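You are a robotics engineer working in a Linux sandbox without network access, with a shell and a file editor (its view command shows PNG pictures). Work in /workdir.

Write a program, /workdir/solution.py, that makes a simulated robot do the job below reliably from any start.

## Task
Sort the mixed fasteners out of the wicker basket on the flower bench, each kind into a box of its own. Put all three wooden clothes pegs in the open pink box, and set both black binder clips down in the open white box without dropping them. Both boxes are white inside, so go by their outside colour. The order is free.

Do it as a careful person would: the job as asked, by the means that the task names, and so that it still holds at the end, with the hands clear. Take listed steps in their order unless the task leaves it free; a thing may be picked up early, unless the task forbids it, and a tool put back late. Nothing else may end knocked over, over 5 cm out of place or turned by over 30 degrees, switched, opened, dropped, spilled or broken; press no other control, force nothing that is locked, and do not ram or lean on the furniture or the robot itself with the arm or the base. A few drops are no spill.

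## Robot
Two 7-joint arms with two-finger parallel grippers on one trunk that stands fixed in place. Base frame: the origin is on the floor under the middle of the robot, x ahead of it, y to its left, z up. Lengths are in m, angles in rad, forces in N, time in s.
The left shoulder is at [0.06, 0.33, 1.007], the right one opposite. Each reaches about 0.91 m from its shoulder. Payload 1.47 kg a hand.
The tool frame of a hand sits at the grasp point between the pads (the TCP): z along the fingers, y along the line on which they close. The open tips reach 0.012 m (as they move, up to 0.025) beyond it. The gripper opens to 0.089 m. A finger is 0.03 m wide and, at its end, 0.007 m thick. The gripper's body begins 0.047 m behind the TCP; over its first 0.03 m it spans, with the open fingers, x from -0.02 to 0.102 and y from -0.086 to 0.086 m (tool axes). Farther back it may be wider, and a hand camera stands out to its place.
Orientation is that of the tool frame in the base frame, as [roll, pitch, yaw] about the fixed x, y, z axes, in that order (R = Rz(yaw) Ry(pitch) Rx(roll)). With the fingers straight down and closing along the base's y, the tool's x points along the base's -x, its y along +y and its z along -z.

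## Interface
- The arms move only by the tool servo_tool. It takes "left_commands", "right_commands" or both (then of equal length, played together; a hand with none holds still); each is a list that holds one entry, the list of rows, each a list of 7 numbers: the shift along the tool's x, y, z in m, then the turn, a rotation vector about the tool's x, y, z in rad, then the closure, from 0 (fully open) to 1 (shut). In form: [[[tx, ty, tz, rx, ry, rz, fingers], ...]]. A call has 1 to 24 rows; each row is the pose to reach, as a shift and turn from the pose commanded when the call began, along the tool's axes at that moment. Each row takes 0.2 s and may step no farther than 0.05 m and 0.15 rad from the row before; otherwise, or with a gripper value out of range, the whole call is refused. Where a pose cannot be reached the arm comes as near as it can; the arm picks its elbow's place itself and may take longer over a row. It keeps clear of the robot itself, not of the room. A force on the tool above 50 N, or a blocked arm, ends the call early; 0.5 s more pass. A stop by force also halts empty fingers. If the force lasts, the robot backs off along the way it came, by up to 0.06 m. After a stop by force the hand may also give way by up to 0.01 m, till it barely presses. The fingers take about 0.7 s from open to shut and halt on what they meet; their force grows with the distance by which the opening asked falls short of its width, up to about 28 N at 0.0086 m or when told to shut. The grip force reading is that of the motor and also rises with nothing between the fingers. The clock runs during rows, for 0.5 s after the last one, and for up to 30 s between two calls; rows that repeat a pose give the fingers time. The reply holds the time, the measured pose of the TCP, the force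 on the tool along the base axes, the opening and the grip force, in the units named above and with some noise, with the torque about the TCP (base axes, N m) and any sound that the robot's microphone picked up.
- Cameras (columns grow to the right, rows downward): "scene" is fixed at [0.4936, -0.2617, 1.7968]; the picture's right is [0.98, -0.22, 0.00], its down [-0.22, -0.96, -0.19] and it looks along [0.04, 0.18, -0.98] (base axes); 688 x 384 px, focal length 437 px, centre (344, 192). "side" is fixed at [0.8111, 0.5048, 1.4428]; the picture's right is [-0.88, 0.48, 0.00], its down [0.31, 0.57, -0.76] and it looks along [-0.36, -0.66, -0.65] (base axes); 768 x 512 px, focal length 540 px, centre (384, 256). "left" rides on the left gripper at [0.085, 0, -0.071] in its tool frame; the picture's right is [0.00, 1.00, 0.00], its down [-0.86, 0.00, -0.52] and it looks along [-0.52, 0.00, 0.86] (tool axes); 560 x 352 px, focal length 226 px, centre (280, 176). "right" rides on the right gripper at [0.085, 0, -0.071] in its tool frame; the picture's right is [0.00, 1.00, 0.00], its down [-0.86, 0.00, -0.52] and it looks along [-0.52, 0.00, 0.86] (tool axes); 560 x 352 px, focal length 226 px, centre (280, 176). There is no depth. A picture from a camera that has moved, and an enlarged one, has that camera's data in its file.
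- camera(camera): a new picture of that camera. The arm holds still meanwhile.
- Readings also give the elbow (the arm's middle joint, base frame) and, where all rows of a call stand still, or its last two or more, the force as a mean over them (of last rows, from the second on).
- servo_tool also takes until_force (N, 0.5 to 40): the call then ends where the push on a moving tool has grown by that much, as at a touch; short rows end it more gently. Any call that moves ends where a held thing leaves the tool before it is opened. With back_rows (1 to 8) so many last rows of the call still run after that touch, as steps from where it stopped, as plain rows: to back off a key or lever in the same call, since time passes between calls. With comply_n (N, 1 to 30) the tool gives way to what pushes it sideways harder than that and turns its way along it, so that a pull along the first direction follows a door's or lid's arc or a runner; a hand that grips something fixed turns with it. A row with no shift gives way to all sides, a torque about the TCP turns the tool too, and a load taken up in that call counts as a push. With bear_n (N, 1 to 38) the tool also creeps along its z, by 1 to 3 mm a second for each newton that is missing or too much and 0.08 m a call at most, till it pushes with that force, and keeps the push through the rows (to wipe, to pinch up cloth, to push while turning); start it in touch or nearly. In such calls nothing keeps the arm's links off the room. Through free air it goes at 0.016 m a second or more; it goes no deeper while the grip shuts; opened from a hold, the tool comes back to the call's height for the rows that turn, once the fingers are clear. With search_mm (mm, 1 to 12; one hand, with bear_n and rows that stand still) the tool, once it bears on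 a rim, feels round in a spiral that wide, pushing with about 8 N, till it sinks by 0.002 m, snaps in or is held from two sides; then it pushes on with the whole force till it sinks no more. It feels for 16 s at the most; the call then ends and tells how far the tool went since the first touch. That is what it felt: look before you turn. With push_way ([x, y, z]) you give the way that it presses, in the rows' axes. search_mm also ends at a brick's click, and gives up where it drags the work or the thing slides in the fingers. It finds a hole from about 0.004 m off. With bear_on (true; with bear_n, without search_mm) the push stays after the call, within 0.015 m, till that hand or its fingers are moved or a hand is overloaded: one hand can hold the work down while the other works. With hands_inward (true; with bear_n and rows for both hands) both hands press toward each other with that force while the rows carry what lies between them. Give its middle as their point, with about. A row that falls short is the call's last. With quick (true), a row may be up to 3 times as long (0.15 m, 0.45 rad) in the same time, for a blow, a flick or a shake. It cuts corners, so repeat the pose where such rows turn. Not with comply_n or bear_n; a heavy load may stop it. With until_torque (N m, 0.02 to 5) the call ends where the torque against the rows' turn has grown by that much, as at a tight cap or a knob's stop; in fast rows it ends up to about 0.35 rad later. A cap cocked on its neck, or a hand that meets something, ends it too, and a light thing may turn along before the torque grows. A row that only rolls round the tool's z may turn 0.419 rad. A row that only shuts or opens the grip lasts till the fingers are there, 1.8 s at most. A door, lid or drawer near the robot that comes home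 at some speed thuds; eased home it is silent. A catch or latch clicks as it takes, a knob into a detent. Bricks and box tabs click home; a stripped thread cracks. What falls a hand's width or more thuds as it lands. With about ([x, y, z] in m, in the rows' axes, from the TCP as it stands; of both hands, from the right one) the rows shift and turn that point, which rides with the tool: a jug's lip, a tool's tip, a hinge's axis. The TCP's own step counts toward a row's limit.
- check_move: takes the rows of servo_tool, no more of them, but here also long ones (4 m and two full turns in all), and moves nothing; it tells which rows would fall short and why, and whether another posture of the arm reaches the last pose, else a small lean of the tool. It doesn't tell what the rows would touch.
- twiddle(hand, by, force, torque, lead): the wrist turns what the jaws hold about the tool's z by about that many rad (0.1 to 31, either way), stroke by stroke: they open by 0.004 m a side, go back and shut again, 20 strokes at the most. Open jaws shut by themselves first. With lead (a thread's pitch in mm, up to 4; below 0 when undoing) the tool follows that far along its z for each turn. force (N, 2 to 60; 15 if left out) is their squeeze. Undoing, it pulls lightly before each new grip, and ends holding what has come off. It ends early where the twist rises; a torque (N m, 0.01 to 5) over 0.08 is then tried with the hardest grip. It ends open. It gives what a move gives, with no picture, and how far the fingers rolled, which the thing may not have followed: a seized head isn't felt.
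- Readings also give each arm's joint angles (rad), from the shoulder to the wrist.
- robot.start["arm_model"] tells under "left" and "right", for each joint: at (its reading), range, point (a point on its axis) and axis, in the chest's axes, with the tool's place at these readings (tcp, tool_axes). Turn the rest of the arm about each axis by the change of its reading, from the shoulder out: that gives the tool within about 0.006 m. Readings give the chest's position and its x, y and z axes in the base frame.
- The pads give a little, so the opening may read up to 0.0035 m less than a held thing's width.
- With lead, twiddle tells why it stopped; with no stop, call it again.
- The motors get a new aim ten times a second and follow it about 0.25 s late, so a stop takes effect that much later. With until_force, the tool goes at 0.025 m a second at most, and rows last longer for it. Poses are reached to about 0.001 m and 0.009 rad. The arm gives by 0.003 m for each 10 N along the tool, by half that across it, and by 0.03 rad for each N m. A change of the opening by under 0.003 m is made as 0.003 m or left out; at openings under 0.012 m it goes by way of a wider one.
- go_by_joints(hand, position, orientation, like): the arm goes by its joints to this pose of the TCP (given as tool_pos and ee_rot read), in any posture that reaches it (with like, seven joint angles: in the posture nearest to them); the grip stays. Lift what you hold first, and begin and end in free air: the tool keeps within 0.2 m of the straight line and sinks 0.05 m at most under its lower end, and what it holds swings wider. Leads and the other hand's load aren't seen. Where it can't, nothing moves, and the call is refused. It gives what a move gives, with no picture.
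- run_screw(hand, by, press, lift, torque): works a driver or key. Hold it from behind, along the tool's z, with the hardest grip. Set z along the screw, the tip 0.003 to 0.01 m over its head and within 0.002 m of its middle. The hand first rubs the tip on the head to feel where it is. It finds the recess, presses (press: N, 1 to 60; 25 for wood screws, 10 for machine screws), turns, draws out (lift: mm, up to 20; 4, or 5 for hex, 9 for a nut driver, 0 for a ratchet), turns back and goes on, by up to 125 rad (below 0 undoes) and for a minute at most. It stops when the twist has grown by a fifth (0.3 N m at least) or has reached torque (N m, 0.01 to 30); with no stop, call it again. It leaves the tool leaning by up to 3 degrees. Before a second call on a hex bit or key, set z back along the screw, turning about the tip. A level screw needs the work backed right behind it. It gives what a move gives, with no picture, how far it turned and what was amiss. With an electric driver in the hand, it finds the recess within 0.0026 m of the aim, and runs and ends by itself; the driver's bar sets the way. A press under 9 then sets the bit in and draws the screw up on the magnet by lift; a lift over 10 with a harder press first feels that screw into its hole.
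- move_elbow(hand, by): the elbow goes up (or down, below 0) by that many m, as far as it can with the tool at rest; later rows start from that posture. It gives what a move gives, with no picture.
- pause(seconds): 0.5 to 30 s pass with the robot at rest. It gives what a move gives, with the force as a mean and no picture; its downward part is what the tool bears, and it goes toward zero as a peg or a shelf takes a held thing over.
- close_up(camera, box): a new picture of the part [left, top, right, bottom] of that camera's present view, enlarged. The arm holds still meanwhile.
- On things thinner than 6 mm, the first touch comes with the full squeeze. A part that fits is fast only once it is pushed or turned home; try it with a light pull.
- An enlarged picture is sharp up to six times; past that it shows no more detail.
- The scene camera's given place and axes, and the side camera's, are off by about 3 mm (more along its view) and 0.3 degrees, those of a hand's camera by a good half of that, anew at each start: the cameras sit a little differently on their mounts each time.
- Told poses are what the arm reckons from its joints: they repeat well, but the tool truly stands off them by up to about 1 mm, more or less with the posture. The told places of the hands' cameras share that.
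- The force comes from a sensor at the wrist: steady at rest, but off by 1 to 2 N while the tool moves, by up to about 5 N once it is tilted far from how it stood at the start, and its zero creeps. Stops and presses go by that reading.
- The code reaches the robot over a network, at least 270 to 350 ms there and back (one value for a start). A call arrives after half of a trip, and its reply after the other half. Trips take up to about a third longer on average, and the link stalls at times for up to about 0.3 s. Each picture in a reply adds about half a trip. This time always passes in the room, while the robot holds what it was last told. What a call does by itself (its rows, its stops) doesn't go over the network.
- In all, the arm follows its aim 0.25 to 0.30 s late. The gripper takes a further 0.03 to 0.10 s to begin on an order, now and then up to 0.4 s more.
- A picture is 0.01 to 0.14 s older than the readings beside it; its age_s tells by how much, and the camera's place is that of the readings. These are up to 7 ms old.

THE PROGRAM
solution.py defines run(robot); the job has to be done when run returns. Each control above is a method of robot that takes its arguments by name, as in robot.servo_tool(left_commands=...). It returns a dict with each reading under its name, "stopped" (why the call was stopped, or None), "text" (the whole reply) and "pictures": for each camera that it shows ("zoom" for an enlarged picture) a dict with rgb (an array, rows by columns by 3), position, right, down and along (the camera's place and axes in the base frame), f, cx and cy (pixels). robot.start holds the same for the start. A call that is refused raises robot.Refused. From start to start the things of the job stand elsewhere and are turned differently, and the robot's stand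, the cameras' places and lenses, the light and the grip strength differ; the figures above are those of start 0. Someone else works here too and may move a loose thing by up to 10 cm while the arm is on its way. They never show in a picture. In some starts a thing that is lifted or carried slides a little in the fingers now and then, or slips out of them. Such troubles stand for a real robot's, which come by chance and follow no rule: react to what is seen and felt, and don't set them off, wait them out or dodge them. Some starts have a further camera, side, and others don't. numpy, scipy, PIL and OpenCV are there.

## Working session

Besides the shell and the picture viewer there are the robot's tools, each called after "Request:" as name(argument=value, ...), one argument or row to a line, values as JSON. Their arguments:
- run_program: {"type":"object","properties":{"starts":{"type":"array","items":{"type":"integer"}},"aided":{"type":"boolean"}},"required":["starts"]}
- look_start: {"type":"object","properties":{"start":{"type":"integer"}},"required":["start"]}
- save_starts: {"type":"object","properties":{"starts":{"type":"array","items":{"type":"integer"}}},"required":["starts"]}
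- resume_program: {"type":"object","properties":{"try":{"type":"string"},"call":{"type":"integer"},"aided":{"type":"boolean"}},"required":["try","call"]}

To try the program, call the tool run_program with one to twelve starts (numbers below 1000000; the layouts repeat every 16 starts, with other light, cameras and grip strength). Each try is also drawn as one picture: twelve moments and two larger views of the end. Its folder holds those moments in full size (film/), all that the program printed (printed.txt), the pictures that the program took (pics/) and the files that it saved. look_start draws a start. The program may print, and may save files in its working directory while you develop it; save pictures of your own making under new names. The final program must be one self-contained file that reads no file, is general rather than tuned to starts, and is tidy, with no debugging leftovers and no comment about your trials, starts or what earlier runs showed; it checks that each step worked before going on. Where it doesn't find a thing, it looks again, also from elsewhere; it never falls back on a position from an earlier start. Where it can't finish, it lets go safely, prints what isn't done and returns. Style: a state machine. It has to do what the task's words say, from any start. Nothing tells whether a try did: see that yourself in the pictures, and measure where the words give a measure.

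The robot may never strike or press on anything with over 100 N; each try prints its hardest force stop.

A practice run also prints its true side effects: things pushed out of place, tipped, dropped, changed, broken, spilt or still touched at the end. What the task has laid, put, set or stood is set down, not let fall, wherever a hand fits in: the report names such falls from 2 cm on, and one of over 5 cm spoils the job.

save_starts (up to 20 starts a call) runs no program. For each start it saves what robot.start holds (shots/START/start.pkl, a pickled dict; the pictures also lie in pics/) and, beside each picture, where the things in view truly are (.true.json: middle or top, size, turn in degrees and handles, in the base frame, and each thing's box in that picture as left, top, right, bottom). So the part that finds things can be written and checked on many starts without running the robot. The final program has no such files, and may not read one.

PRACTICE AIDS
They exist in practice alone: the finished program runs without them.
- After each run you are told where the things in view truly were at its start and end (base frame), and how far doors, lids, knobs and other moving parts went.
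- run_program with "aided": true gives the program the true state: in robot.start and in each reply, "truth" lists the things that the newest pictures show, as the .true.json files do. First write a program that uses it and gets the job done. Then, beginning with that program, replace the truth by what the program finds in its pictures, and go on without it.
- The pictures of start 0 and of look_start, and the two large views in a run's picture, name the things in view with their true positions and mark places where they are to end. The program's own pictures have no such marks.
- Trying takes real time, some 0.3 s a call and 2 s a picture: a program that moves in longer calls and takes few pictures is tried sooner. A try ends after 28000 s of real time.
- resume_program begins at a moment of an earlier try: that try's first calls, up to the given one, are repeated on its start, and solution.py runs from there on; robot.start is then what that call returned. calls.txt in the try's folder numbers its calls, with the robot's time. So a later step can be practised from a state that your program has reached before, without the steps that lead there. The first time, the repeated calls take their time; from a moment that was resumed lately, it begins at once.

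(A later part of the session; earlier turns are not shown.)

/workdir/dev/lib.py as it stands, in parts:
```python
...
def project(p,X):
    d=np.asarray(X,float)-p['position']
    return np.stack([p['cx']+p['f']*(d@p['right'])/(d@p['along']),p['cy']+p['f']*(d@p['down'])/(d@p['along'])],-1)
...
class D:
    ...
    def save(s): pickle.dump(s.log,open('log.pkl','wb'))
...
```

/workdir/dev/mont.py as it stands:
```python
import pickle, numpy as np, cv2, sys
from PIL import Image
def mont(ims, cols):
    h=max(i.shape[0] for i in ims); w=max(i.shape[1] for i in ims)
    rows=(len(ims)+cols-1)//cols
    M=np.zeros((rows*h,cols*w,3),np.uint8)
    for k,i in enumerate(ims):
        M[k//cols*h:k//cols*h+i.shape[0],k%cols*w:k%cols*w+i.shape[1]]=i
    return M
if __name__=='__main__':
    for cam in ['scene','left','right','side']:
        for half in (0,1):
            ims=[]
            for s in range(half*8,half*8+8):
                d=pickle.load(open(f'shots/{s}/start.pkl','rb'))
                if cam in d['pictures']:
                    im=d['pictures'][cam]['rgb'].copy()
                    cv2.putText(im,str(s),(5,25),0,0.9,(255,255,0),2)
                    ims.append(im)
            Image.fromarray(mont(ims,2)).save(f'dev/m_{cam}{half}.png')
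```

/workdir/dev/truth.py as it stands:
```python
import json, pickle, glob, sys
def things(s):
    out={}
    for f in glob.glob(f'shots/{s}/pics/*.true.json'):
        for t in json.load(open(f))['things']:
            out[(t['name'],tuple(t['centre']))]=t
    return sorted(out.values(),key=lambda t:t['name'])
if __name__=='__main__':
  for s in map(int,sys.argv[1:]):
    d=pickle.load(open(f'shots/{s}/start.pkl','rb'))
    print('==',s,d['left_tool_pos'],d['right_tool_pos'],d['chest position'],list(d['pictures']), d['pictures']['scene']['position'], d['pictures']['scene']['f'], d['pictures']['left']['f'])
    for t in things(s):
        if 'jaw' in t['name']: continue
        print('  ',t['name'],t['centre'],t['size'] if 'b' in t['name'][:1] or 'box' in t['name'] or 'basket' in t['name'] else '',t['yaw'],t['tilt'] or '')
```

View /workdir/dev/a.png

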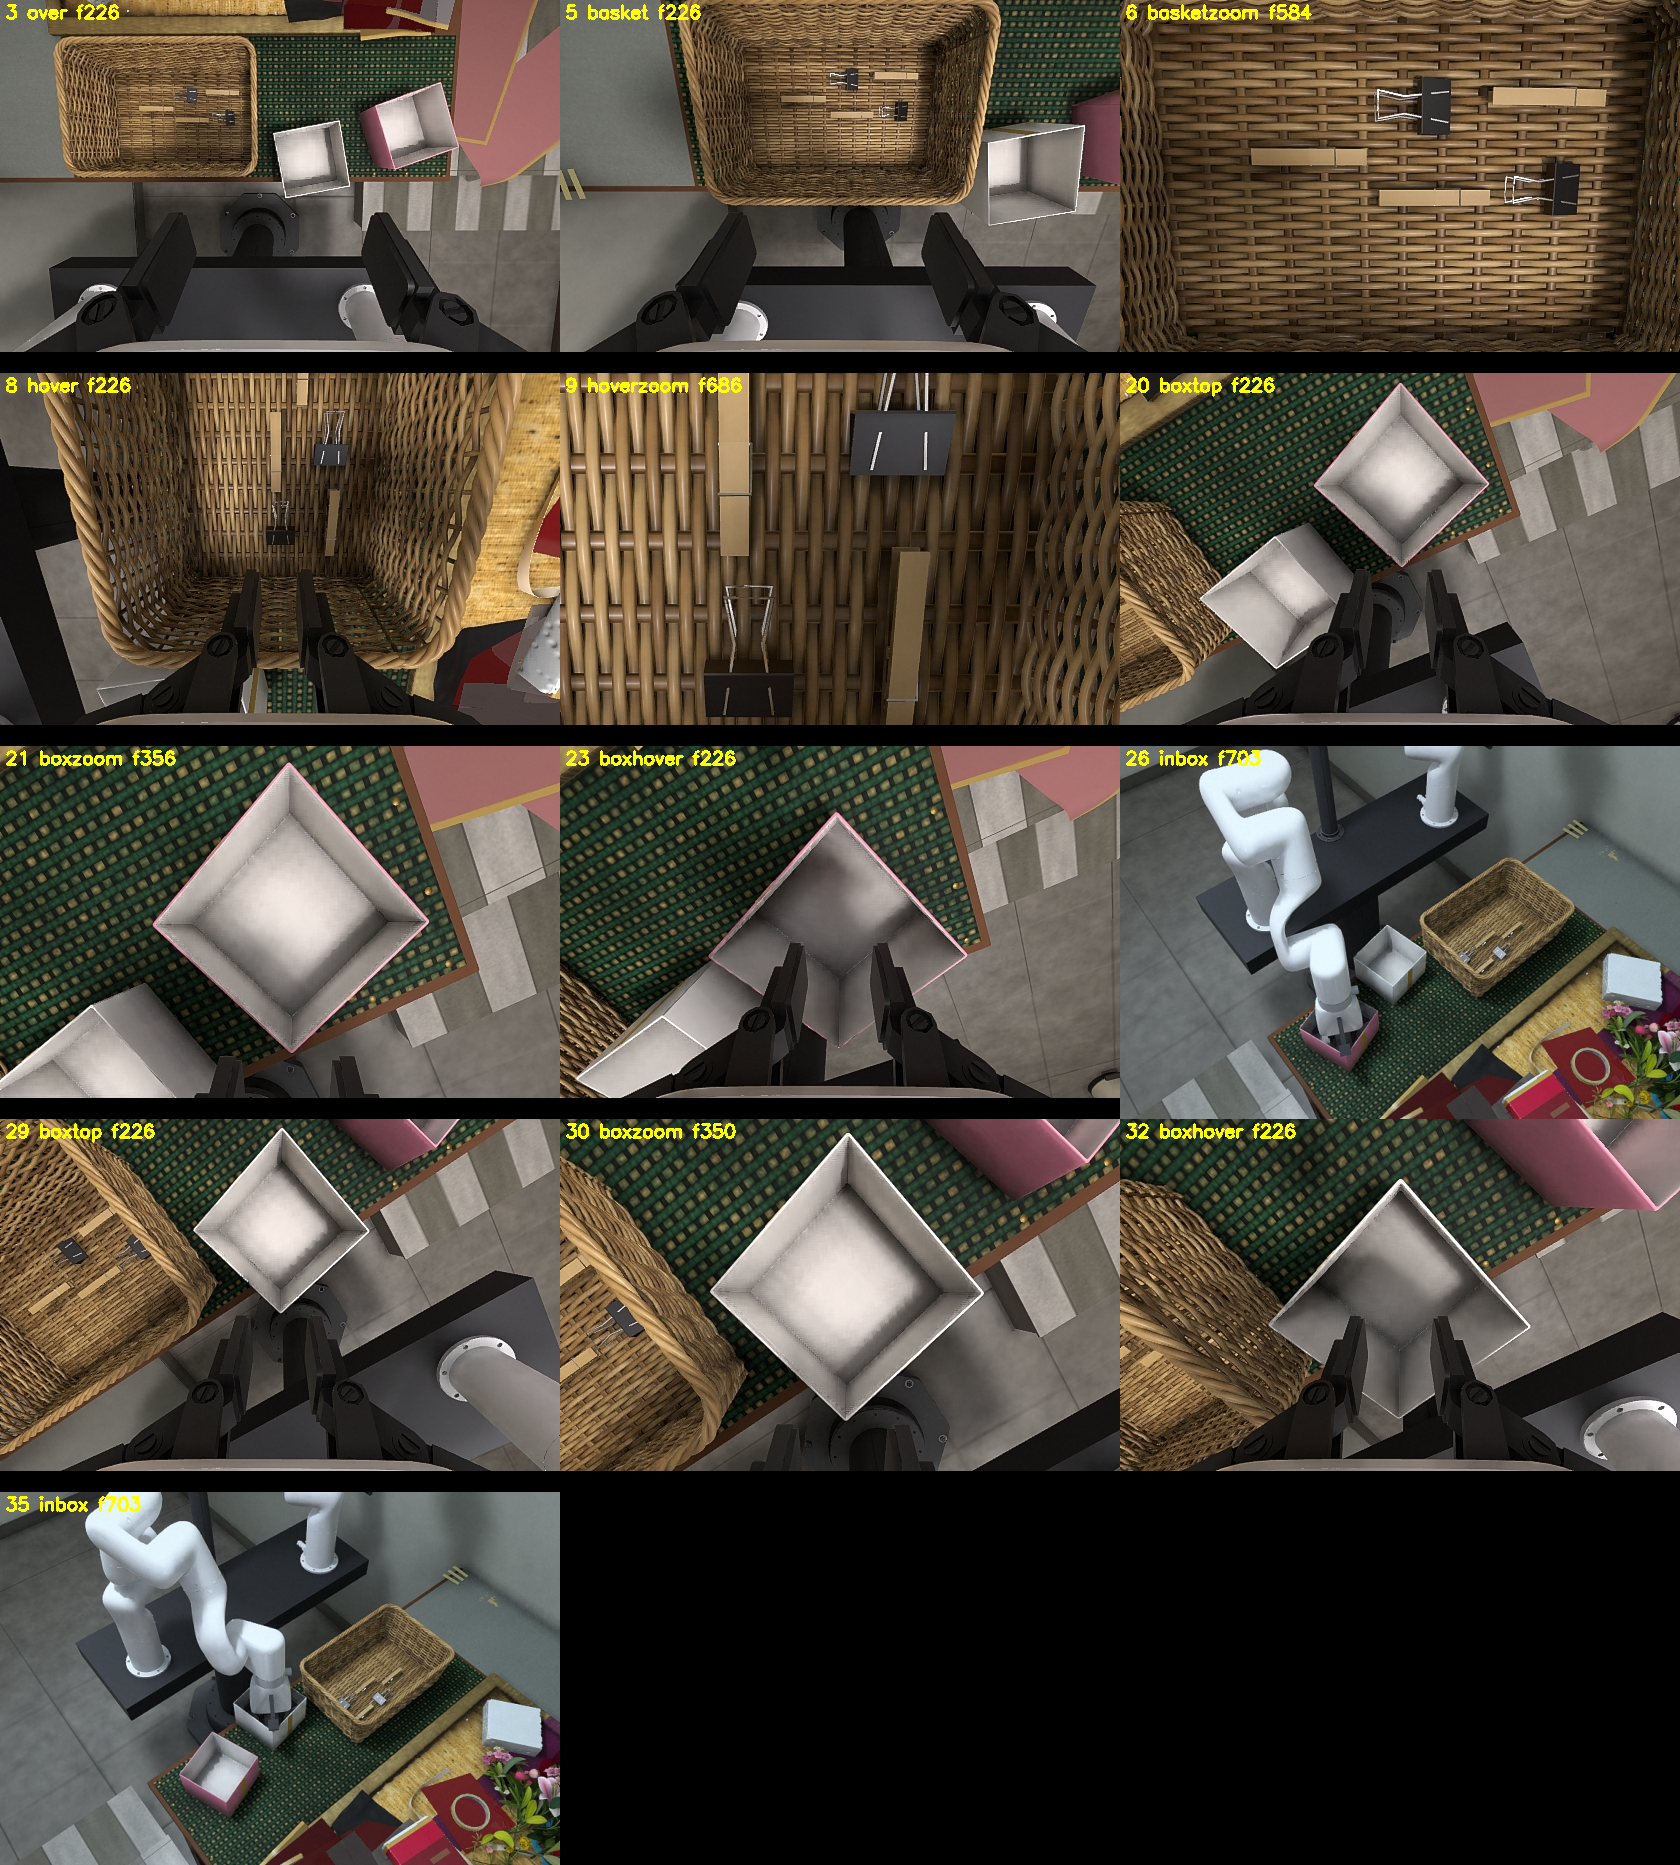

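```bash
cd /workdir; cat > dev/meas.py <<'E'
import sys,pickle,numpy as np,cv2
from PIL import Image
sys.path.insert(0,'/workdir/dev')
from lib import *
from mont import mont
L=pickle.load(open('runs/003_start17/log.pkl','rb'))
def pic(i): return list(L[i][2]['pictures'].values())[0]
def rect(p,c,yaw,hx,hy,z,res,grid=.01):
    a=np.arange(-hx,hx+1e-9,res); b=np.arange(hy,-hy-1e-9,-res); A,B=np.meshgrid(a,b)
    X=np.stack([c[0]+A*np.cos(yaw)-B*np.sin(yaw),c[1]+A*np.sin(yaw)+B*np.cos(yaw),A*0+z],-1)
    u=(project(p,X)-.5).astype(np.float32)
    im=cv2.remap(p['rgb'],u[...,0],u[...,1],cv2.INTER_CUBIC)
    m=(np.abs(A/grid-np.round(A/grid))<res/grid*.6)&(np.abs(B/grid-np.round(B/grid))<res/grid*.6)
    m=cv2.dilate(m.astype(np.uint8),np.ones((2,2)))>0
    im[m]=(0,255,255); im[(abs(A)<res*3)&(abs(B)<res*3)]=(255,0,0)
    return im
r=np.radians
ims=[rect(pic(5),[.53,.1],r(-90),.2,.14,.863,.0005),rect(pic(6),[.53,.1],r(-90),.2,.14,.748,.0005),
rect(pic(6),[.58,.095],r(-90),.05,.035,.764,.000125),rect(pic(6),[.585,.01],r(-90),.05,.035,.764,.000125),
rect(pic(21),[.5,-.386],r(-71),.1,.07,.837,.00025),rect(pic(30),[.436,-.183],r(-79),.1,.07,.837,.00025)]
Image.fromarray(mont(ims,2)).save('dev/a.png')
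print(L[6][2]['truth'])
E
python3 dev/meas.py | cut -c1-600
```

```text
[{'name': 'clothes peg', 'centre': [0.525, 0.08, 0.751], 'size': [0.072, 0.01, 0.006], 'yaw': -90.0, 'tilt': 0, 'foot_top_z': [0.748, 0.754]}, {'name': 'gift box', 'centre': [0.5, -0.386, 0.788], 'size': [0.131, 0.131, 0.097], 'yaw': -71.0, 'tilt': 0, 'foot_top_z': [0.74, 0.837]}, {'name': 'clothes peg', 'centre': [0.585, 0.01, 0.751], 'size': [0.072, 0.01, 0.006], 'yaw': -90.0, 'tilt': 0, 'foot_top_z': [0.748, 0.754]}, {'name': 'clothes peg', 'centre': [0.55, 0.16, 0.751], 'size': [0.072, 0.01, 0.006], 'yaw': -90.0, 'tilt': 0, 'foot_top_z': [0.748, 0.754]}, {'name': 'binder clip', 'centre': [
```

View /workdir/dev/a.png

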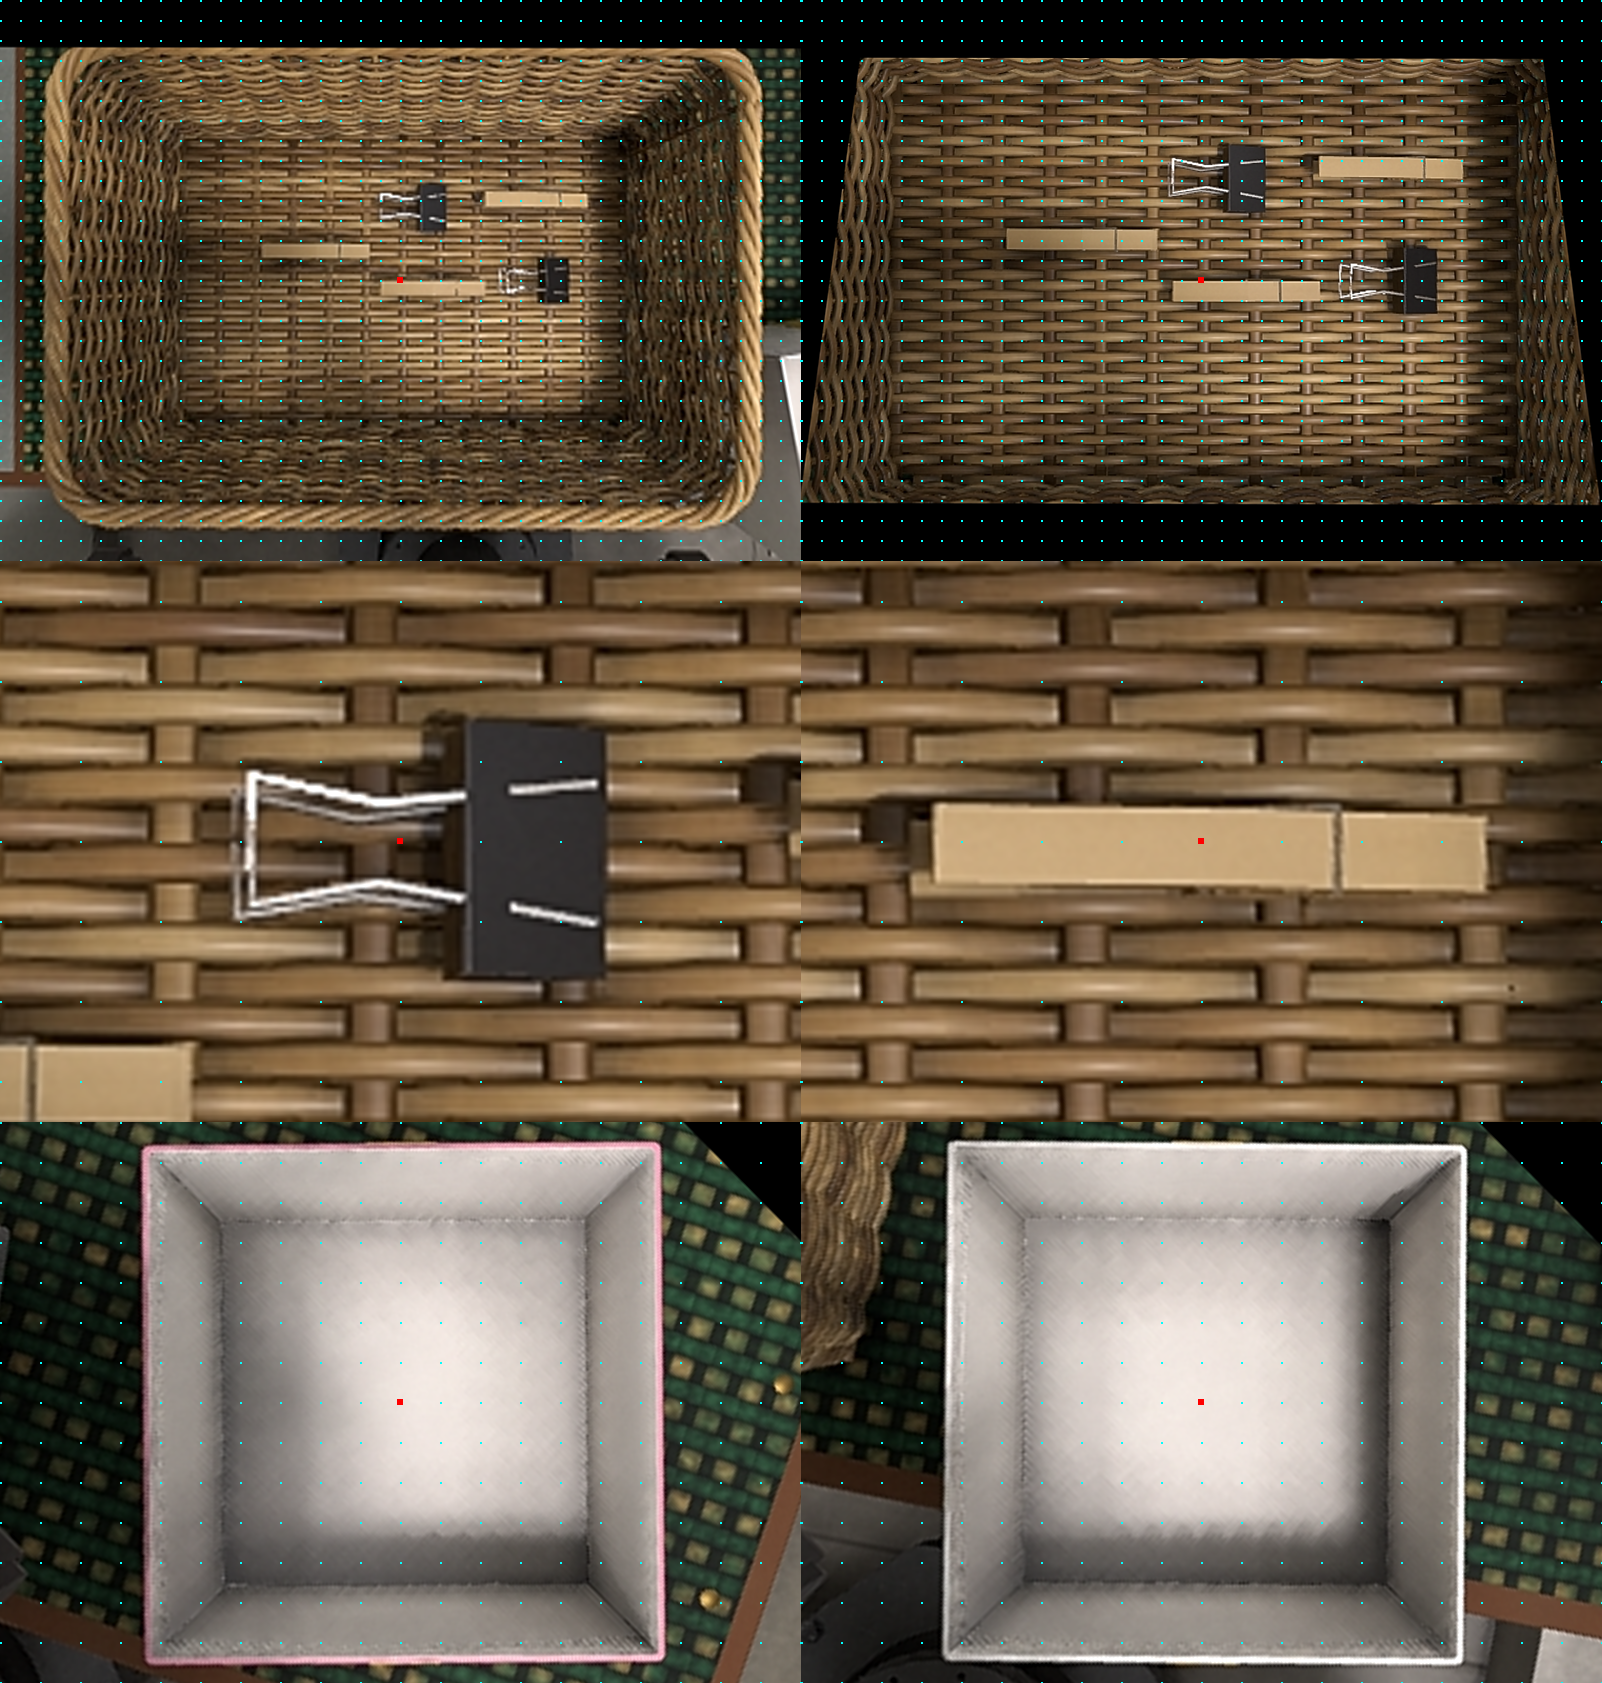

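```bash
cd /workdir; mkdir -p src; cat > src/a_model.py <<'E'
"""Sort clothes pegs and binder clips out of a basket, each kind into its own box.

The right arm does the work and finds everything with its hand camera. The job is a
state machine (class Job); it rests on a model of the hand and of the containers, by
which each grasp and each set-down is checked for room before the arm moves.
"""
import itertools
from dataclasses import dataclass, replace
from enum import Enum, auto

import cv2
import numpy as np
from scipy import ndimage, optimize
from scipy.spatial.transform import Rotation

rad = np.radians

# ---------------------------------------------------------------- the things of the job

BENCH = 0.740


@dataclass(frozen=True)
class Shape:
    """An open container: heights, and half sizes of its inside at floor and rim."""
    floor: float
    rim: float
    half_floor: tuple
    half_rim: tuple
    wall: float
    corner: float


BASKET = Shape(BENCH + 0.008, BENCH + 0.130, (0.156, 0.101), (0.166, 0.111), 0.014, 0.020)
BOX = Shape(BENCH + 0.004, BENCH + 0.097, (0.063, 0.063), (0.063, 0.063), 0.0025, 0.0)


@dataclass(frozen=True)
class Kind:
    """A fastener as it lies. Blocks are (from, to, half width, height) along its axis,
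    measured from the place where it is gripped."""
    name: str
    box: str
    width: float
    blocks: tuple
    slide: float


PEG = Kind("clothes peg", "pink", 0.010, ((-0.036, 0.036, 0.005, 0.015),), 0.016)
PEG_ON_SIDE = Kind("clothes peg", "pink", 0.015, ((-0.036, 0.036, 0.008, 0.010),), 0.008)
CLIP = Kind("binder clip", "white", 0.032,
            ((-0.010, 0.010, 0.016, 0.017), (0.010, 0.040, 0.010, 0.016)), 0.006)
WANTED = {"pink": 3, "white": 2}


def turn2(yaw):
    return np.array([[np.cos(yaw), -np.sin(yaw)], [np.sin(yaw), np.cos(yaw)]])


def wrap(angle, period=2 * np.pi):
    return (angle + period / 2) % period - period / 2


def outside_rectangle(u, v, half_u, half_v, corner=0.0):
    """Signed distance from a rounded rectangle, negative inside."""
    du, dv = np.abs(u) - half_u + corner, np.abs(v) - half_v + corner
    return (np.hypot(np.maximum(du, 0), np.maximum(dv, 0))
            + np.minimum(np.maximum(du, dv), 0) - corner)


def wireframe(low_ring, high_ring, step=0.005):
    """Points along the edges of the solid between two polygons."""
    low, high = np.asarray(low_ring, float), np.asarray(high_ring, float)
    edges = [*zip(low, np.roll(low, 1, 0)), *zip(high, np.roll(high, 1, 0)), *zip(low, high)]
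    return np.vstack([np.linspace(a, b, int(np.linalg.norm(b - a) / step) + 2)
                      for a, b in edges])


def cuboid(x0, x1, y0, y1, z0, z1):
    ring = ((x0, y0), (x1, y0), (x1, y1), (x0, y1))
    return wireframe([(*c, z0) for c in ring], [(*c, z1) for c in ring])


@dataclass
class Placed:
    xy: np.ndarray
    yaw: float

    def local(self, points):
        return (np.asarray(points)[..., :2] - self.xy) @ turn2(self.yaw)

    def world(self, uv, z):
        xy = np.asarray(uv, float) @ turn2(self.yaw).T + self.xy
        return np.concatenate([xy, np.broadcast_to(z, xy.shape[:-1])[..., None]], -1)


@dataclass
class Bin(Placed):
    shape: Shape

    def beyond_wall(self, points):
        """How far points lie outside the inner face of the wall."""
        s, uv = self.shape, self.local(points)
        up = np.clip((points[..., 2] - s.floor) / (s.rim - s.floor), 0, 1)
        half = [f + up * (r - f) for f, r in zip(s.half_floor, s.half_rim)]
        return outside_rectangle(uv[..., 0], uv[..., 1], *half, s.corner)

    def beyond_rim(self, points):
        s, uv = self.shape, self.local(points)
        return outside_rectangle(uv[..., 0], uv[..., 1], *s.half_rim, s.corner) - s.wall

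    def distance(self, points):
        level = np.maximum(-self.beyond_wall(points), self.beyond_rim(points))
        above = points[..., 2] - self.shape.rim
        return np.where(above > 0, np.hypot(np.maximum(level, 0), above), level)


@dataclass
class Item(Placed):
    kind: Kind
    floor: float
    where: str
    score: float = 0.0

    def points(self):
        own = np.vstack([cuboid(a, b, -half, half, 0, high)
                         for a, b, half, high in self.kind.blocks])
        return self.world(own[:, :2], own[:, 2] + self.floor)

    def distance(self, points):
        uv, gaps = self.local(points), []
        for a, b, half, high in self.kind.blocks:
            level = outside_rectangle(uv[..., 0] - (a + b) / 2, uv[..., 1], (b - a) / 2, half)
            above = points[..., 2] - self.floor - high
            gaps.append(np.where(above > 0, np.hypot(np.maximum(level, 0), above),
                                 np.maximum(level, above)))
        return np.min(gaps, 0)


# ---------------------------------------------------------------- the hand

FULL_OPENING = 0.0887
SHOULDER = {"right": np.array([0.06, -0.33, 1.007]), "left": np.array([0.06, 0.33, 1.007])}
CAMERA_IN_TOOL = np.array([0.085, 0.0, -0.071])
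FINGERS_DOWN = np.diag([1.0, -1.0, -1.0])


@dataclass
class Pose:
    """The TCP's place and the tool's angles: yaw is the way to the camera's side, pitch
    raises that side, roll leans the hand along the line on which it closes."""
    p: np.ndarray
    yaw: float
    pitch: float = 0.0
    roll: float = 0.0

    @property
    def angles(self):
        return np.array([self.yaw, self.pitch, self.roll])

    @property
    def R(self):
        turn = Rotation.from_euler("ZXY", [self.yaw, self.roll, -self.pitch])
        return turn.as_matrix() @ FINGERS_DOWN

    def shifted(self, by):
        return replace(self, p=self.p + by)

    def at_height(self, z):
        return replace(self, p=np.array([self.p[0], self.p[1], z]))

    def carry(self, tool_points):
        return tool_points @ self.R.T + self.p


def azimuth(p, hand="right"):
    return np.arctan2(p[1] - SHOULDER[hand][1], p[0] - SHOULDER[hand][0])


def unwound(yaw, p, hand="right"):
    """The yaw in the winding that the last wrist joint allows at this place."""
    middle = azimuth(p, hand)
    return middle + wrap(yaw - middle)


def reach_to_spare(pose):
    """How much farther the right arm could stretch than this pose asks."""
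    if abs(wrap(pose.yaw - azimuth(pose.p))) > 2.6:
        return -1.0
    z = pose.R[:, 2]
    to_wrist = pose.p - 0.247 * z - SHOULDER["right"]
    along = to_wrist @ z
    return 0.640 - np.hypot(np.linalg.norm(to_wrist - along * z) - 0.076, along)


def knuckle_angle(opening):
    return np.arcsin((opening / 2 - 0.009) / 0.055)


def tip_depth(opening):
    return 0.055 * np.cos(knuckle_angle(opening)) - 0.030


def finger_points(opening):
    y, tip = opening / 2, tip_depth(opening)
    one = np.vstack([cuboid(-0.016, 0.016, y, y + 0.007, tip - 0.040, tip),
                     cuboid(-0.008, 0.008, y + 0.007, y + 0.013, tip - 0.045, tip - 0.008)])
    return np.vstack([one, one * (1, -1, 1)])


def body_points():
    def section(half_x, half_y, z):
        quarter = [(half_x, half_y - 0.012), (half_x - 0.008, half_y)]
        half = quarter + [(-x, y) for x, y in quarter[::-1]]
        return [(x, y, z) for x, y in half + [(-x, -y) for x, y in half]]

    housing = ((0.101, -0.064), (0.114, -0.087), (0.091, -0.101), (0.078, -0.079))
    return np.vstack([
        wireframe(section(0.023, 0.049, -0.047), section(0.031, 0.052, -0.100)),
        wireframe(section(0.031, 0.052, -0.100), section(0.040, 0.048, -0.170), 0.008),
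        cuboid(-0.057, -0.030, -0.018, 0.018, -0.124, -0.083),
        wireframe([(x, -0.014, z) for x, z in housing], [(x, 0.014, z) for x, z in housing]),
        np.linspace((0.036, 0, -0.118), (0.085, 0, -0.086), 12)])


BODY = body_points()


def hand_points(opening):
    y, tip, bend = opening / 2, tip_depth(opening), knuckle_angle(opening) + 0.5
    outline = [(y + 0.008, tip - 0.040), (y + 0.018, tip - 0.043), (y + 0.034, tip - 0.060),
               (0.036 + 0.055 * np.sin(bend), -0.091 + 0.055 * np.cos(bend)), (0.046, -0.090)]
    link = wireframe([(-0.008, *c) for c in outline], [(0.008, *c) for c in outline])
    return np.vstack([finger_points(opening), link, link * (1, -1, 1), BODY])


def clearance(points, obstacles):
    return min((o.distance(points).min() for o in obstacles), default=1.0)

E
cat > src/b_plan.py <<'E'

# ---------------------------------------------------------------- planning

GOOD_PITCH = rad(15)
TIP_GAP = 0.0015


@dataclass
class Grasp:
    item: Item
    pose: Pose
    opening: float

    @property
    def entry(self):
        """The pose from which the fingers slide down along the item's sides."""
        up = Rotation.from_euler("ZX", [self.pose.yaw, self.pose.roll]).apply([0, 0, 0.02])
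        return self.pose.shifted(up)

    def held_points(self):
        """The item in the tool frame, once the jaws have centred and squared it."""
        tip = np.array([0.0, 0.0, tip_depth(self.item.kind.width)])
        level = replace(self.pose, roll=0.0)
        under = self.pose.carry(tip)
        under[:2] = self.item.world([self.item.local(under)[0], 0.0], 0.0)[:2]
        return (self.item.points() - under) @ level.R + tip


def shortfall(gap, wish):
    return max(0.0, 1.0 - gap / wish) ** 2


def cheapest(candidates, penalty):
    """The (cost, plan) pair's plan whose cost plus penalty is least; None if none is allowed."""
    best, least = None, np.inf
    for cost, plan in sorted(candidates, key=lambda c: c[0]):
        if cost >= least:
            break
        total = cost + penalty(plan)
        if total < least:
            best, least = plan, total
    return best, least


def plan_grasp(item, bins, others, yaw_near=None):
    """The most upright grasp across the item that leaves the hand room, and its cost."""
    kind, candidates = item.kind, []
    openings = (kind.width + 0.012, kind.width + 0.008)
    hands = {w: hand_points(w) for w in openings}
    for flip, pitch, roll, opening in itertools.product(
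            (0, np.pi), rad(np.arange(-10, 41, 5)), rad(np.arange(-24, 25, 4)), openings):
        yaw = unwound(item.yaw + flip, item.xy)
        if yaw_near is not None and abs(yaw - yaw_near) > np.pi / 2:
            continue
        tip = np.array([0.0, 0.0, tip_depth(kind.width)])
        corners = np.array([(x, y, tip[2]) for x in (-0.016, 0.016)
                            for y in (-opening / 2 - 0.007, opening / 2 + 0.007)])
        R = Pose(tip, yaw, pitch, roll).R
        lift = TIP_GAP - ((corners - tip) @ R[2]).min()
        bite = kind.blocks[0][3] - lift - abs(R[2, 1]) * kind.width / 2 + 0.006 * abs(R[2, 0])
        if bite < 0.003:
            continue
        aside = (lift - kind.blocks[0][3] / 2) * np.tan(roll)
        for slide in np.linspace(-1, 1, 5) * kind.slide:
            ahead = slide + 0.010 * R[2, 0]
            under = Placed(item.xy, yaw).world([ahead, -aside], item.floor + lift)
            cost = (abs(pitch - GOOD_PITCH) / rad(15) + abs(roll) / rad(12)
                    + 0.4 * abs(slide) / kind.slide + 0.5 * (opening != openings[0])
                    + 3 * shortfall(bite, 0.010) + 0.1 * abs(yaw - azimuth(item.xy))
                    + 0.6 * (kind is CLIP and flip != 0))
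            candidates.append((cost, Grasp(item, Pose(under - R @ tip, yaw, pitch, roll), opening)))

    def penalty(grasp):
        spare = min(reach_to_spare(grasp.pose), reach_to_spare(grasp.pose.at_height(CARRY_Z)))
        if spare < 0:
            return np.inf
        points = grasp.pose.carry(hands[grasp.opening])
        walls = clearance(points, bins)
        if walls > 0.003:
            points = np.vstack([points, points + grasp.entry.p - grasp.pose.p])
            walls = clearance(points, bins)
        if walls <= 0.003:
            return np.inf
        things = clearance(points[points[:, 2] < item.floor + 0.04], others)
        if things < 0.001:
            return np.inf
        return 6 * shortfall(walls, 0.009) + 3 * shortfall(things, 0.006) + shortfall(spare, 0.03)

    return cheapest(candidates, penalty)


def plan_set_down(grasp, width, box, bins, inside, more_to_come, yaw_near=None):
    """The pose at which the held item meets the box's floor, with the hand on a diagonal of
    the box, clear of what lies there, and off the middle if more is to come."""
    held, hand = grasp.held_points(), hand_points(width + RELEASE)
    both = np.vstack([held, hand])
    room = box.shape.half_rim[0]
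    axis = np.array([[*box.xy, box.shape.floor]]) - 0
    candidates = []
    for quarter, skew, tilt, roll in itertools.product(
            range(4), rad([0, -10, 10]), rad([0, -5, 5, -10, 10, -15, 15, -25]),
            rad([0, -6, 6, -12, 12])):
        yaw = unwound(box.yaw + np.pi / 4 + quarter * np.pi / 2 + skew, box.xy)
        if yaw_near is not None and abs(yaw - yaw_near) > np.pi / 4:
            continue
        pose = Pose(np.array([*box.xy, 0.0]), yaw, grasp.pose.pitch + tilt, roll)
        points = pose.carry(both)
        height = box.shape.floor - points[:, 2].min()
        points[:, 2] += height
        uv = box.local(points[points[:, 2] < box.shape.rim + 0.006])
        low, high = -room - uv.min(0), room - uv.max(0)
        slack = (high - low).min() / 2
        if slack < 0.003:
            continue
        fall = points[:len(held), 2][held[:, 2] > np.median(held[:, 2])].mean() - box.shape.floor
        margin = min(slack, 0.007)
        for shift in itertools.product(*np.linspace(low + margin, high - margin, 3).T):
            by = box.world(shift, height) - (*box.xy, 0.0)
            item_at = points[:len(held), :2] + by[:2]
            off_middle = np.linalg.norm(item_at - axis[:, :2], axis=1).min()
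            walls = min((np.array(shift) - low).min(), (high - shift).min())
            cost = (abs(tilt) / rad(12) + abs(roll) / rad(15) + abs(skew) / rad(60)
                    + 100 * fall + 8 * shortfall(walls, 0.011)
                    + 0.25 * abs(yaw - grasp.pose.yaw) + 0.15 * abs(yaw - azimuth(box.xy))
                    + (5 * shortfall(off_middle, 0.028) if more_to_come else 0))
            candidates.append((cost, pose.shifted(by)))

    def penalty(pose):
        if min(reach_to_spare(pose), reach_to_spare(pose.at_height(CARRY_Z))) < 0:
            return np.inf
        points = pose.carry(both)
        things = clearance(points[points[:, 2] < box.shape.floor + 0.04], inside)
        neighbours = clearance(points, [b for b in bins if b is not box])
        if neighbours < 0.005:
            return np.inf
        return 4 * shortfall(neighbours, 0.012) + min(5 * shortfall(things, 0.005), 12 - 300 * things)

    return cheapest(candidates, penalty)[0]

E
cat > src/c_arm.py <<'E'

# ---------------------------------------------------------------- the arm

CARRY_Z = BASKET.rim + 0.075
RELEASE = 0.007


class Arm:
    """Straight moves of one hand, and its latest readings."""

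    def __init__(self, robot, hand):
        self.robot, self.hand, self.reading = robot, hand, robot.start
        self.closure = 1 - self.width / FULL_OPENING

    @property
    def width(self):
        return self.reading[self.hand + "_width"]

    @property
    def pose(self):
        p = np.array(self.reading[self.hand + "_tool_pos"])
        R = Rotation.from_euler("xyz", self.reading[self.hand + "_ee_rot"]).as_matrix()
        yaw, roll, dip = Rotation.from_matrix(R @ FINGERS_DOWN).as_euler("ZXY")
        return Pose(p, unwound(yaw, p, self.hand), -dip, roll)

    def play(self, rows, **options):
        self.reading = self.robot.servo_tool(**{self.hand + "_commands": [rows]}, **options)
        return not self.reading["stopped"]

    def set_opening(self, opening):
        self.closure = float(np.clip(1 - opening / FULL_OPENING, 0, 1))

    def grip(self, opening):
        self.set_opening(opening)
        return self.play([[0, 0, 0, 0, 0, 0, self.closure]] * 2)

    def move(self, *goals, step=0.04, **options):
        """Go through the goals on straight lines; False if the move was stopped."""
        path, last = [], self.pose
        for goal in goals:
            shift, turn = goal.p - last.p, goal.angles - last.angles
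            count = int(max(np.linalg.norm(shift) / step, np.abs(turn).sum() / 0.13)) + 1
            path += [Pose(last.p + shift * k, *(last.angles + turn * k))
                     for k in np.arange(1, count + 1) / count]
            last = goal
        for first in range(0, len(path), 24):
            now = self.pose
            if np.linalg.norm(path[first].p - now.p) > 0.049:
                return False
            rows = [[*(now.R.T @ (q.p - now.p)), *Rotation.from_matrix(now.R.T @ q.R).as_rotvec(),
                     self.closure] for q in path[first:first + 24]]
            if not self.play(rows, **options):
                return False
        return True

    def picture(self):
        return self.robot.camera(camera=self.hand)["pictures"][self.hand]

    def close_up(self, box):
        return self.robot.close_up(camera=self.hand, box=box)["pictures"]["zoom"]

E
cat > dev/wrap.py <<'E'


# ---- development wrapper: records every call
import pickle as _pickle


class _Recorder:
    def __init__(self, robot):
        self._robot, self.start, self.Refused = robot, robot.start, robot.Refused
        self.log = [("start", "", robot.start)]
        self.truth = robot.start.get("truth")
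        self.tag = ""

    def __getattr__(self, name):
        def call(**k):
            r = getattr(self._robot, name)(**k)
            if r.get("truth"):
                self.truth = r["truth"]
            import sys
            f = sys._getframe(1); chain = []
            while f is not None and f.f_code.co_name not in ("run", "work"):
                chain.append(f.f_code.co_name); f = f.f_back
            self.log.append((name, self.tag or "/".join(chain[::-1][:2]), r))
            if r.get("stopped") and "as much as was asked" not in r["stopped"]:
                print("   [%d] STOP" % (len(self.log) - 1), r["stopped"], r.get("right_tool_pos"))
            for line in r["text"].split("\n"):
                if "sound" in line or "thud" in line or "heard" in line:
                    print("   [%d]" % (len(self.log) - 1), line)
            return r
        return call


_run = run


def run(robot):
    rec = _Recorder(robot)
    try:
        _run(rec)
    finally:
        _pickle.dump(rec.log, open("log.pkl", "wb"))
E
cat > dev/aided.py <<'E'

def view_pose(c, yaw, pitch):
    q = Pose(np.zeros(3), yaw, pitch)
    return q.shifted(np.array(c) - q.R @ CAMERA_IN_TOOL)

def proj(p, X):
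    d = np.asarray(X, float) - p['position']
    return np.stack([p['cx']+p['f']*(d@p['right'])/(d@p['along']), p['cy']+p['f']*(d@p['down'])/(d@p['along'])], -1)

def run(robot):
    arm, left = Arm(robot, 'right'), Arm(robot, 'left')
    left.move(Pose(np.array([.28, .27, 1.17]), left.pose.yaw))
    bins = {}
    def look(tag, c=None, half=None):
        robot.tag = tag
        p = arm.picture()
        if c is not None:
            u = proj(p, [[c[0]+i*half[0], c[1]+j*half[1], .755] for i in (-1, 1) for j in (-1, 1)])
            lo, hi = np.maximum(u.min(0), 0), np.minimum(u.max(0), (560, 352))
            robot.tag = tag+'z'; T = robot.truth
            arm.close_up([*map(float, lo), *map(float, hi)]); robot.truth = T
        robot.tag = ''
        items = []
        for t in robot.truth:
            if t['name'] == 'wicker basket':
                n = Bin(np.array(t['centre'][:2]), rad(t['yaw']), BASKET); key = 'basket'
            elif t['name'] == 'gift box':
                n = Bin(np.array(t['centre'][:2]), rad(t['yaw']), BOX)
                if 'pink' in bins and 'white' in bins:
                    key = min(('pink', 'white'), key=lambda k: np.linalg.norm(bins[k].xy-n.xy))
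                else:
                    u = proj(p, n.world([[.065*i, .065*j] for i in np.linspace(-1,1,9) for j in np.linspace(-1,1,9) if max(abs(i),abs(j))==1], .82)).astype(int)
                    c_ = p['rgb'][u[:, 1].clip(0,351), u[:, 0].clip(0,559)].astype(float)
                    pk = (((c_[:, 0]-c_[:, 1]) > .25*c_[:, 0]) & (c_[:, 2] > c_[:, 1])).mean()
                    key = 'pink' if pk > .1 else 'white'
            else: continue
            if key in bins and np.linalg.norm(bins[key].xy-n.xy) > .002: print('MOVED', key, bins[key].xy, n.xy, np.degrees([bins[key].yaw, n.yaw]), tag)
            bins[key] = n
        for t in robot.truth:
            if t['name'] in ('clothes peg', 'binder clip'):
                xy, yaw = np.array(t['centre'][:2]), rad(t['yaw'])+np.pi
                kind = CLIP if t['name'] == 'binder clip' else PEG_ON_SIDE if 45 < t['tilt'] < 135 else PEG
                if kind is CLIP: xy = xy-.016*np.array([np.cos(yaw), np.sin(yaw)])
                where = next((k for k, b in bins.items() if b.beyond_rim(np.array([*xy, .75])) < 0), 'bench')
                if t['centre'][2] < .79: items.append(Item(xy, yaw, kind, bins[where].shape.floor if where in bins else BENCH, where))
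        return items
    arm.move(arm.pose.at_height(1.15), view_pose([.45, -.12, 1.28], 0, rad(25)))
    items = look('over')
    for cycle in range(9):
        todo = [i for i in items if i.where != i.kind.box]
        if not todo: break
        B = bins['basket']
        arm.move(view_pose([*B.xy, 1.17], 0, rad(22))); look('basket', B.xy, (.11, .17))
        plans = [plan_grasp(i, list(bins.values()), [o for o in items if o is not i]) for i in todo]
        g, cost = min(plans, key=lambda c: c[1])
        print('costs', [round(c[1], 1) for c in plans])
        if g is None: break
        arm.set_opening(g.opening)
        for z in (CARRY_Z, g.entry.p[2]+.035):
            arm.move(g.entry.at_height(z), **({} if z == CARRY_Z else dict(until_force=5)))
            now = look('hover' if z == CARRY_Z else 'low', g.item.xy, (.07, .07))
            it = min([i for i in now if i.kind.name == g.item.kind.name], key=lambda i: np.linalg.norm(i.xy-g.item.xy))
            if np.linalg.norm(it.xy-g.item.xy) > .002: print('MOVED item', g.item, it, z); break
        else:
            print(g.item.kind.name, g.item.xy, 'grasp', np.degrees(g.pose.angles).round(), g.opening, clearance(g.pose.carry(hand_points(g.opening)), bins.values()).round(4))
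            ok = arm.move(g.entry, g.pose, step=.004, until_force=4)
            print(' down', ok, (arm.pose.p-g.pose.p).round(4), np.degrees(arm.pose.angles-g.pose.angles).round(1))
            arm.grip(0); w = arm.width
            print(' width', w, arm.reading['right_grip_force'], arm.reading['right_contact_force'])
            ok = arm.move(g.entry, g.entry.at_height(CARRY_Z), step=.025)
            look('lifted'); print(' lifted', ok, arm.width)
            key = g.item.kind.box
            inside = [i for i in items if i.where == key]
            q = None
            for z in (CARRY_Z, CARRY_Z, BOX.rim+.05):
                if arm.width < .003: break
                q = plan_set_down(g, g.item.kind.width, bins[key], list(bins.values()), inside, len(inside)+1 < WANTED[key], q and q.yaw)
                ok = arm.move(q.at_height(z), step=.03); look('boxhover' if z == CARRY_Z else 'boxlow')
            if arm.width > .003:
                print(' set down', np.degrees(q.angles).round(), bins[key].local(q.p).round(3), clearance(q.carry(hand_points(w+RELEASE)), bins.values()).round(4), arm.width)
                ok = arm.move(q.shifted([0, 0, .008]), step=.005, until_force=4)
                if ok: ok = arm.move(q.shifted([0, 0, -.006]), step=.001, until_force=3)
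                print(' touch', not ok, (arm.pose.p-q.p).round(4), arm.width)
                arm.grip(g.item.kind.width+RELEASE)
                arm.move(arm.pose.at_height(CARRY_Z), step=.02)
                look('after', bins[key].xy, (.09, .09))
        arm.move(arm.pose.at_height(CARRY_Z+.03)); arm.set_opening(.0887)
        arm.move(view_pose([.45, -.12, 1.28], 0, rad(25)))
        items = look('over')
    for t in robot.truth:
        if t['name'] in ('clothes peg', 'binder clip'): print(t['name'], t['centre'], t['yaw'], t['tilt'])
    print([(i.kind.name, i.where) for i in items])
E
cat > dev/t_plan.py <<'E'
exec(open('src/a_model.py').read()+open('src/b_plan.py').read()+open('src/c_arm.py').read())
import time,sys
sys.path.insert(0,'dev')
from truth import things
for s in (0,5,6):
    T=things(s)
    B=[Bin(np.array(t['centre'][:2]),rad(t['yaw']),BASKET if 'basket' in t['name'] else BOX) for t in T if 'basket' in t['name'] or 'box' in t['name']]
    items=[]
    for t in T:
        if t['name'] in('clothes peg','binder clip'):
            k=PEG if 'peg' in t['name'] else CLIP
            items.append(Item(np.array(t['centre'][:2])-(0,.016*(k is CLIP)),np.pi/2,k,BASKET.floor,'basket'))
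    ins={'pink':[],'white':[]}
    for i in items:
        t0=time.time(); g,c=plan_grasp(i,B,[o for o in items if o is not i]); t1=time.time()
        if g is None: print(s,i.kind.name,i.xy,None); continue
        box=B[0 if i.kind is PEG else 1]; key=i.kind.box
        q=plan_set_down(g,i.kind.width,box,B,ins[key],len(ins[key])+1<WANTED[key]); t2=time.time()
        P=q.carry(g.held_points()); 
        ctr=q.carry((np.array([*i.xy,i.floor+.007])-i.points()[0]) @ replace(g.pose,roll=0).R+g.held_points()[0])
        print(s,i.kind.name,i.xy,np.degrees(g.pose.angles).round(),g.opening,round(c,2),clearance(g.pose.carry(hand_points(g.opening)),B).round(4),'|',np.degrees(q.angles).round(),((ctr[:2]-box.xy)@turn2(q.yaw)).round(3),clearance(q.carry(hand_points(i.kind.width+RELEASE)),B).round(4),round(clearance(np.vstack([P,q.carry(hand_points(i.kind.width+RELEASE))]),ins[key]),4),round(t1-t0,1),round(t2-t1,1))
        ins[key].append(Item(ctr[:2],q.yaw+i.yaw-g.pose.yaw,i.kind,BOX.floor,key))
print(len(hand_points(.02)))
E
python3 dev/t_plan.py
```

```text
0 binder clip [0.63  0.079] [ 90.   0. -16.] 0.044 3.86 0.0101 | [25. 15.  0.] [0.02 0.  ] 0.0073 1.0 0.3 0.1
0 binder clip [ 0.58  -0.006] [90. -5.  0.] 0.044 1.43 0.0111 | [-155.   10.   12.] [0.016 0.014] 0.0058 0.0069 0.1 0.2
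0 clothes peg [0.575 0.08 ] [90. 15.  0.] 0.022 0.09 0.0376 | [65. 10. 12.] [0.01  0.024] 0.007 1.0 0.1 0.1
0 clothes peg [0.635 0.01 ] [ 90.   5. -16.] 0.022 2.51 0.0087 | [ 55.   5. -12.] [ 0.013 -0.022] 0.007 0.0178 0.3 0.1
0 clothes peg [0.6  0.16] [90. 20.  0.] 0.022 0.48 0.0225 | [55. -5.  0.] [-0.009  0.   ] 0.0077 0.0037 0.1 0.6
5 binder clip [0.58  0.129] [ 90.   0. -16.] 0.044 3.85 0.0101 | [61. 15.  0.] [ 0.02 -0.  ] 0.0073 1.0 0.3 0.1
5 binder clip [0.53  0.044] [90. -5.  0.] 0.044 1.42 0.0111 | [-119.    5.    0.] [0.007 0.   ] 0.0071 0.0035 0.1 0.1
5 clothes peg [0.525 0.13 ] [90. 15.  0.] 0.022 0.08 0.0376 | [ 52.  10. -12.] [ 0.01  -0.024] 0.007 1.0 0.1 0.1
5 clothes peg [0.585 0.06 ] [ 90.   5. -16.] 0.022 2.5 0.0087 | [52.  5. 12.] [0.005 0.025] 0.007 0.0201 0.3 0.1
5 clothes peg [0.55 0.21] [90. 15.  0.] 0.022 0.4 0.0226 | [52.  5.  0.] [0.004 0.   ] 0.0136 0.0035 0.1 0.2
6 binder clip [0.53  0.079] [ 90.   0. -16.] 0.044 3.85 0.0101 | [139.  15.   0.] [0.02 0.  ] 0.0073 1.0 0.4 0.1
6 binder clip [ 0.48  -0.006] [90. -5.  0.] 0.044 1.42 0.0111 | [-41.   5.   0.] [ 0.007 -0.   ] 0.0071 0.0035 0.1 0.1
6 clothes peg [0.475 0.08 ] [90. 15.  0.] 0.022 0.08 0.0376 | [20. 10. 12.] [0.01  0.024] 0.007 1.0 0.1 0.1
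6 clothes peg [0.535 0.01 ] [ 90.   5. -16.] 0.022 2.51 0.0087 | [ 20.   5. -12.] [ 0.005 -0.025] 0.007 0.0201 0.4 0.1
6 clothes peg [0.5  0.16] [90. 15.  0.] 0.022 0.07 0.0226 | [20.  5.  0.] [0.004 0.   ] 0.0136 0.0035 0.1 0.2
1148
```

```bash
cd /workdir; cat src/a_model.py src/b_plan.py src/c_arm.py dev/aided.py dev/wrap.py > solution.py
```

```text
(no output)
```

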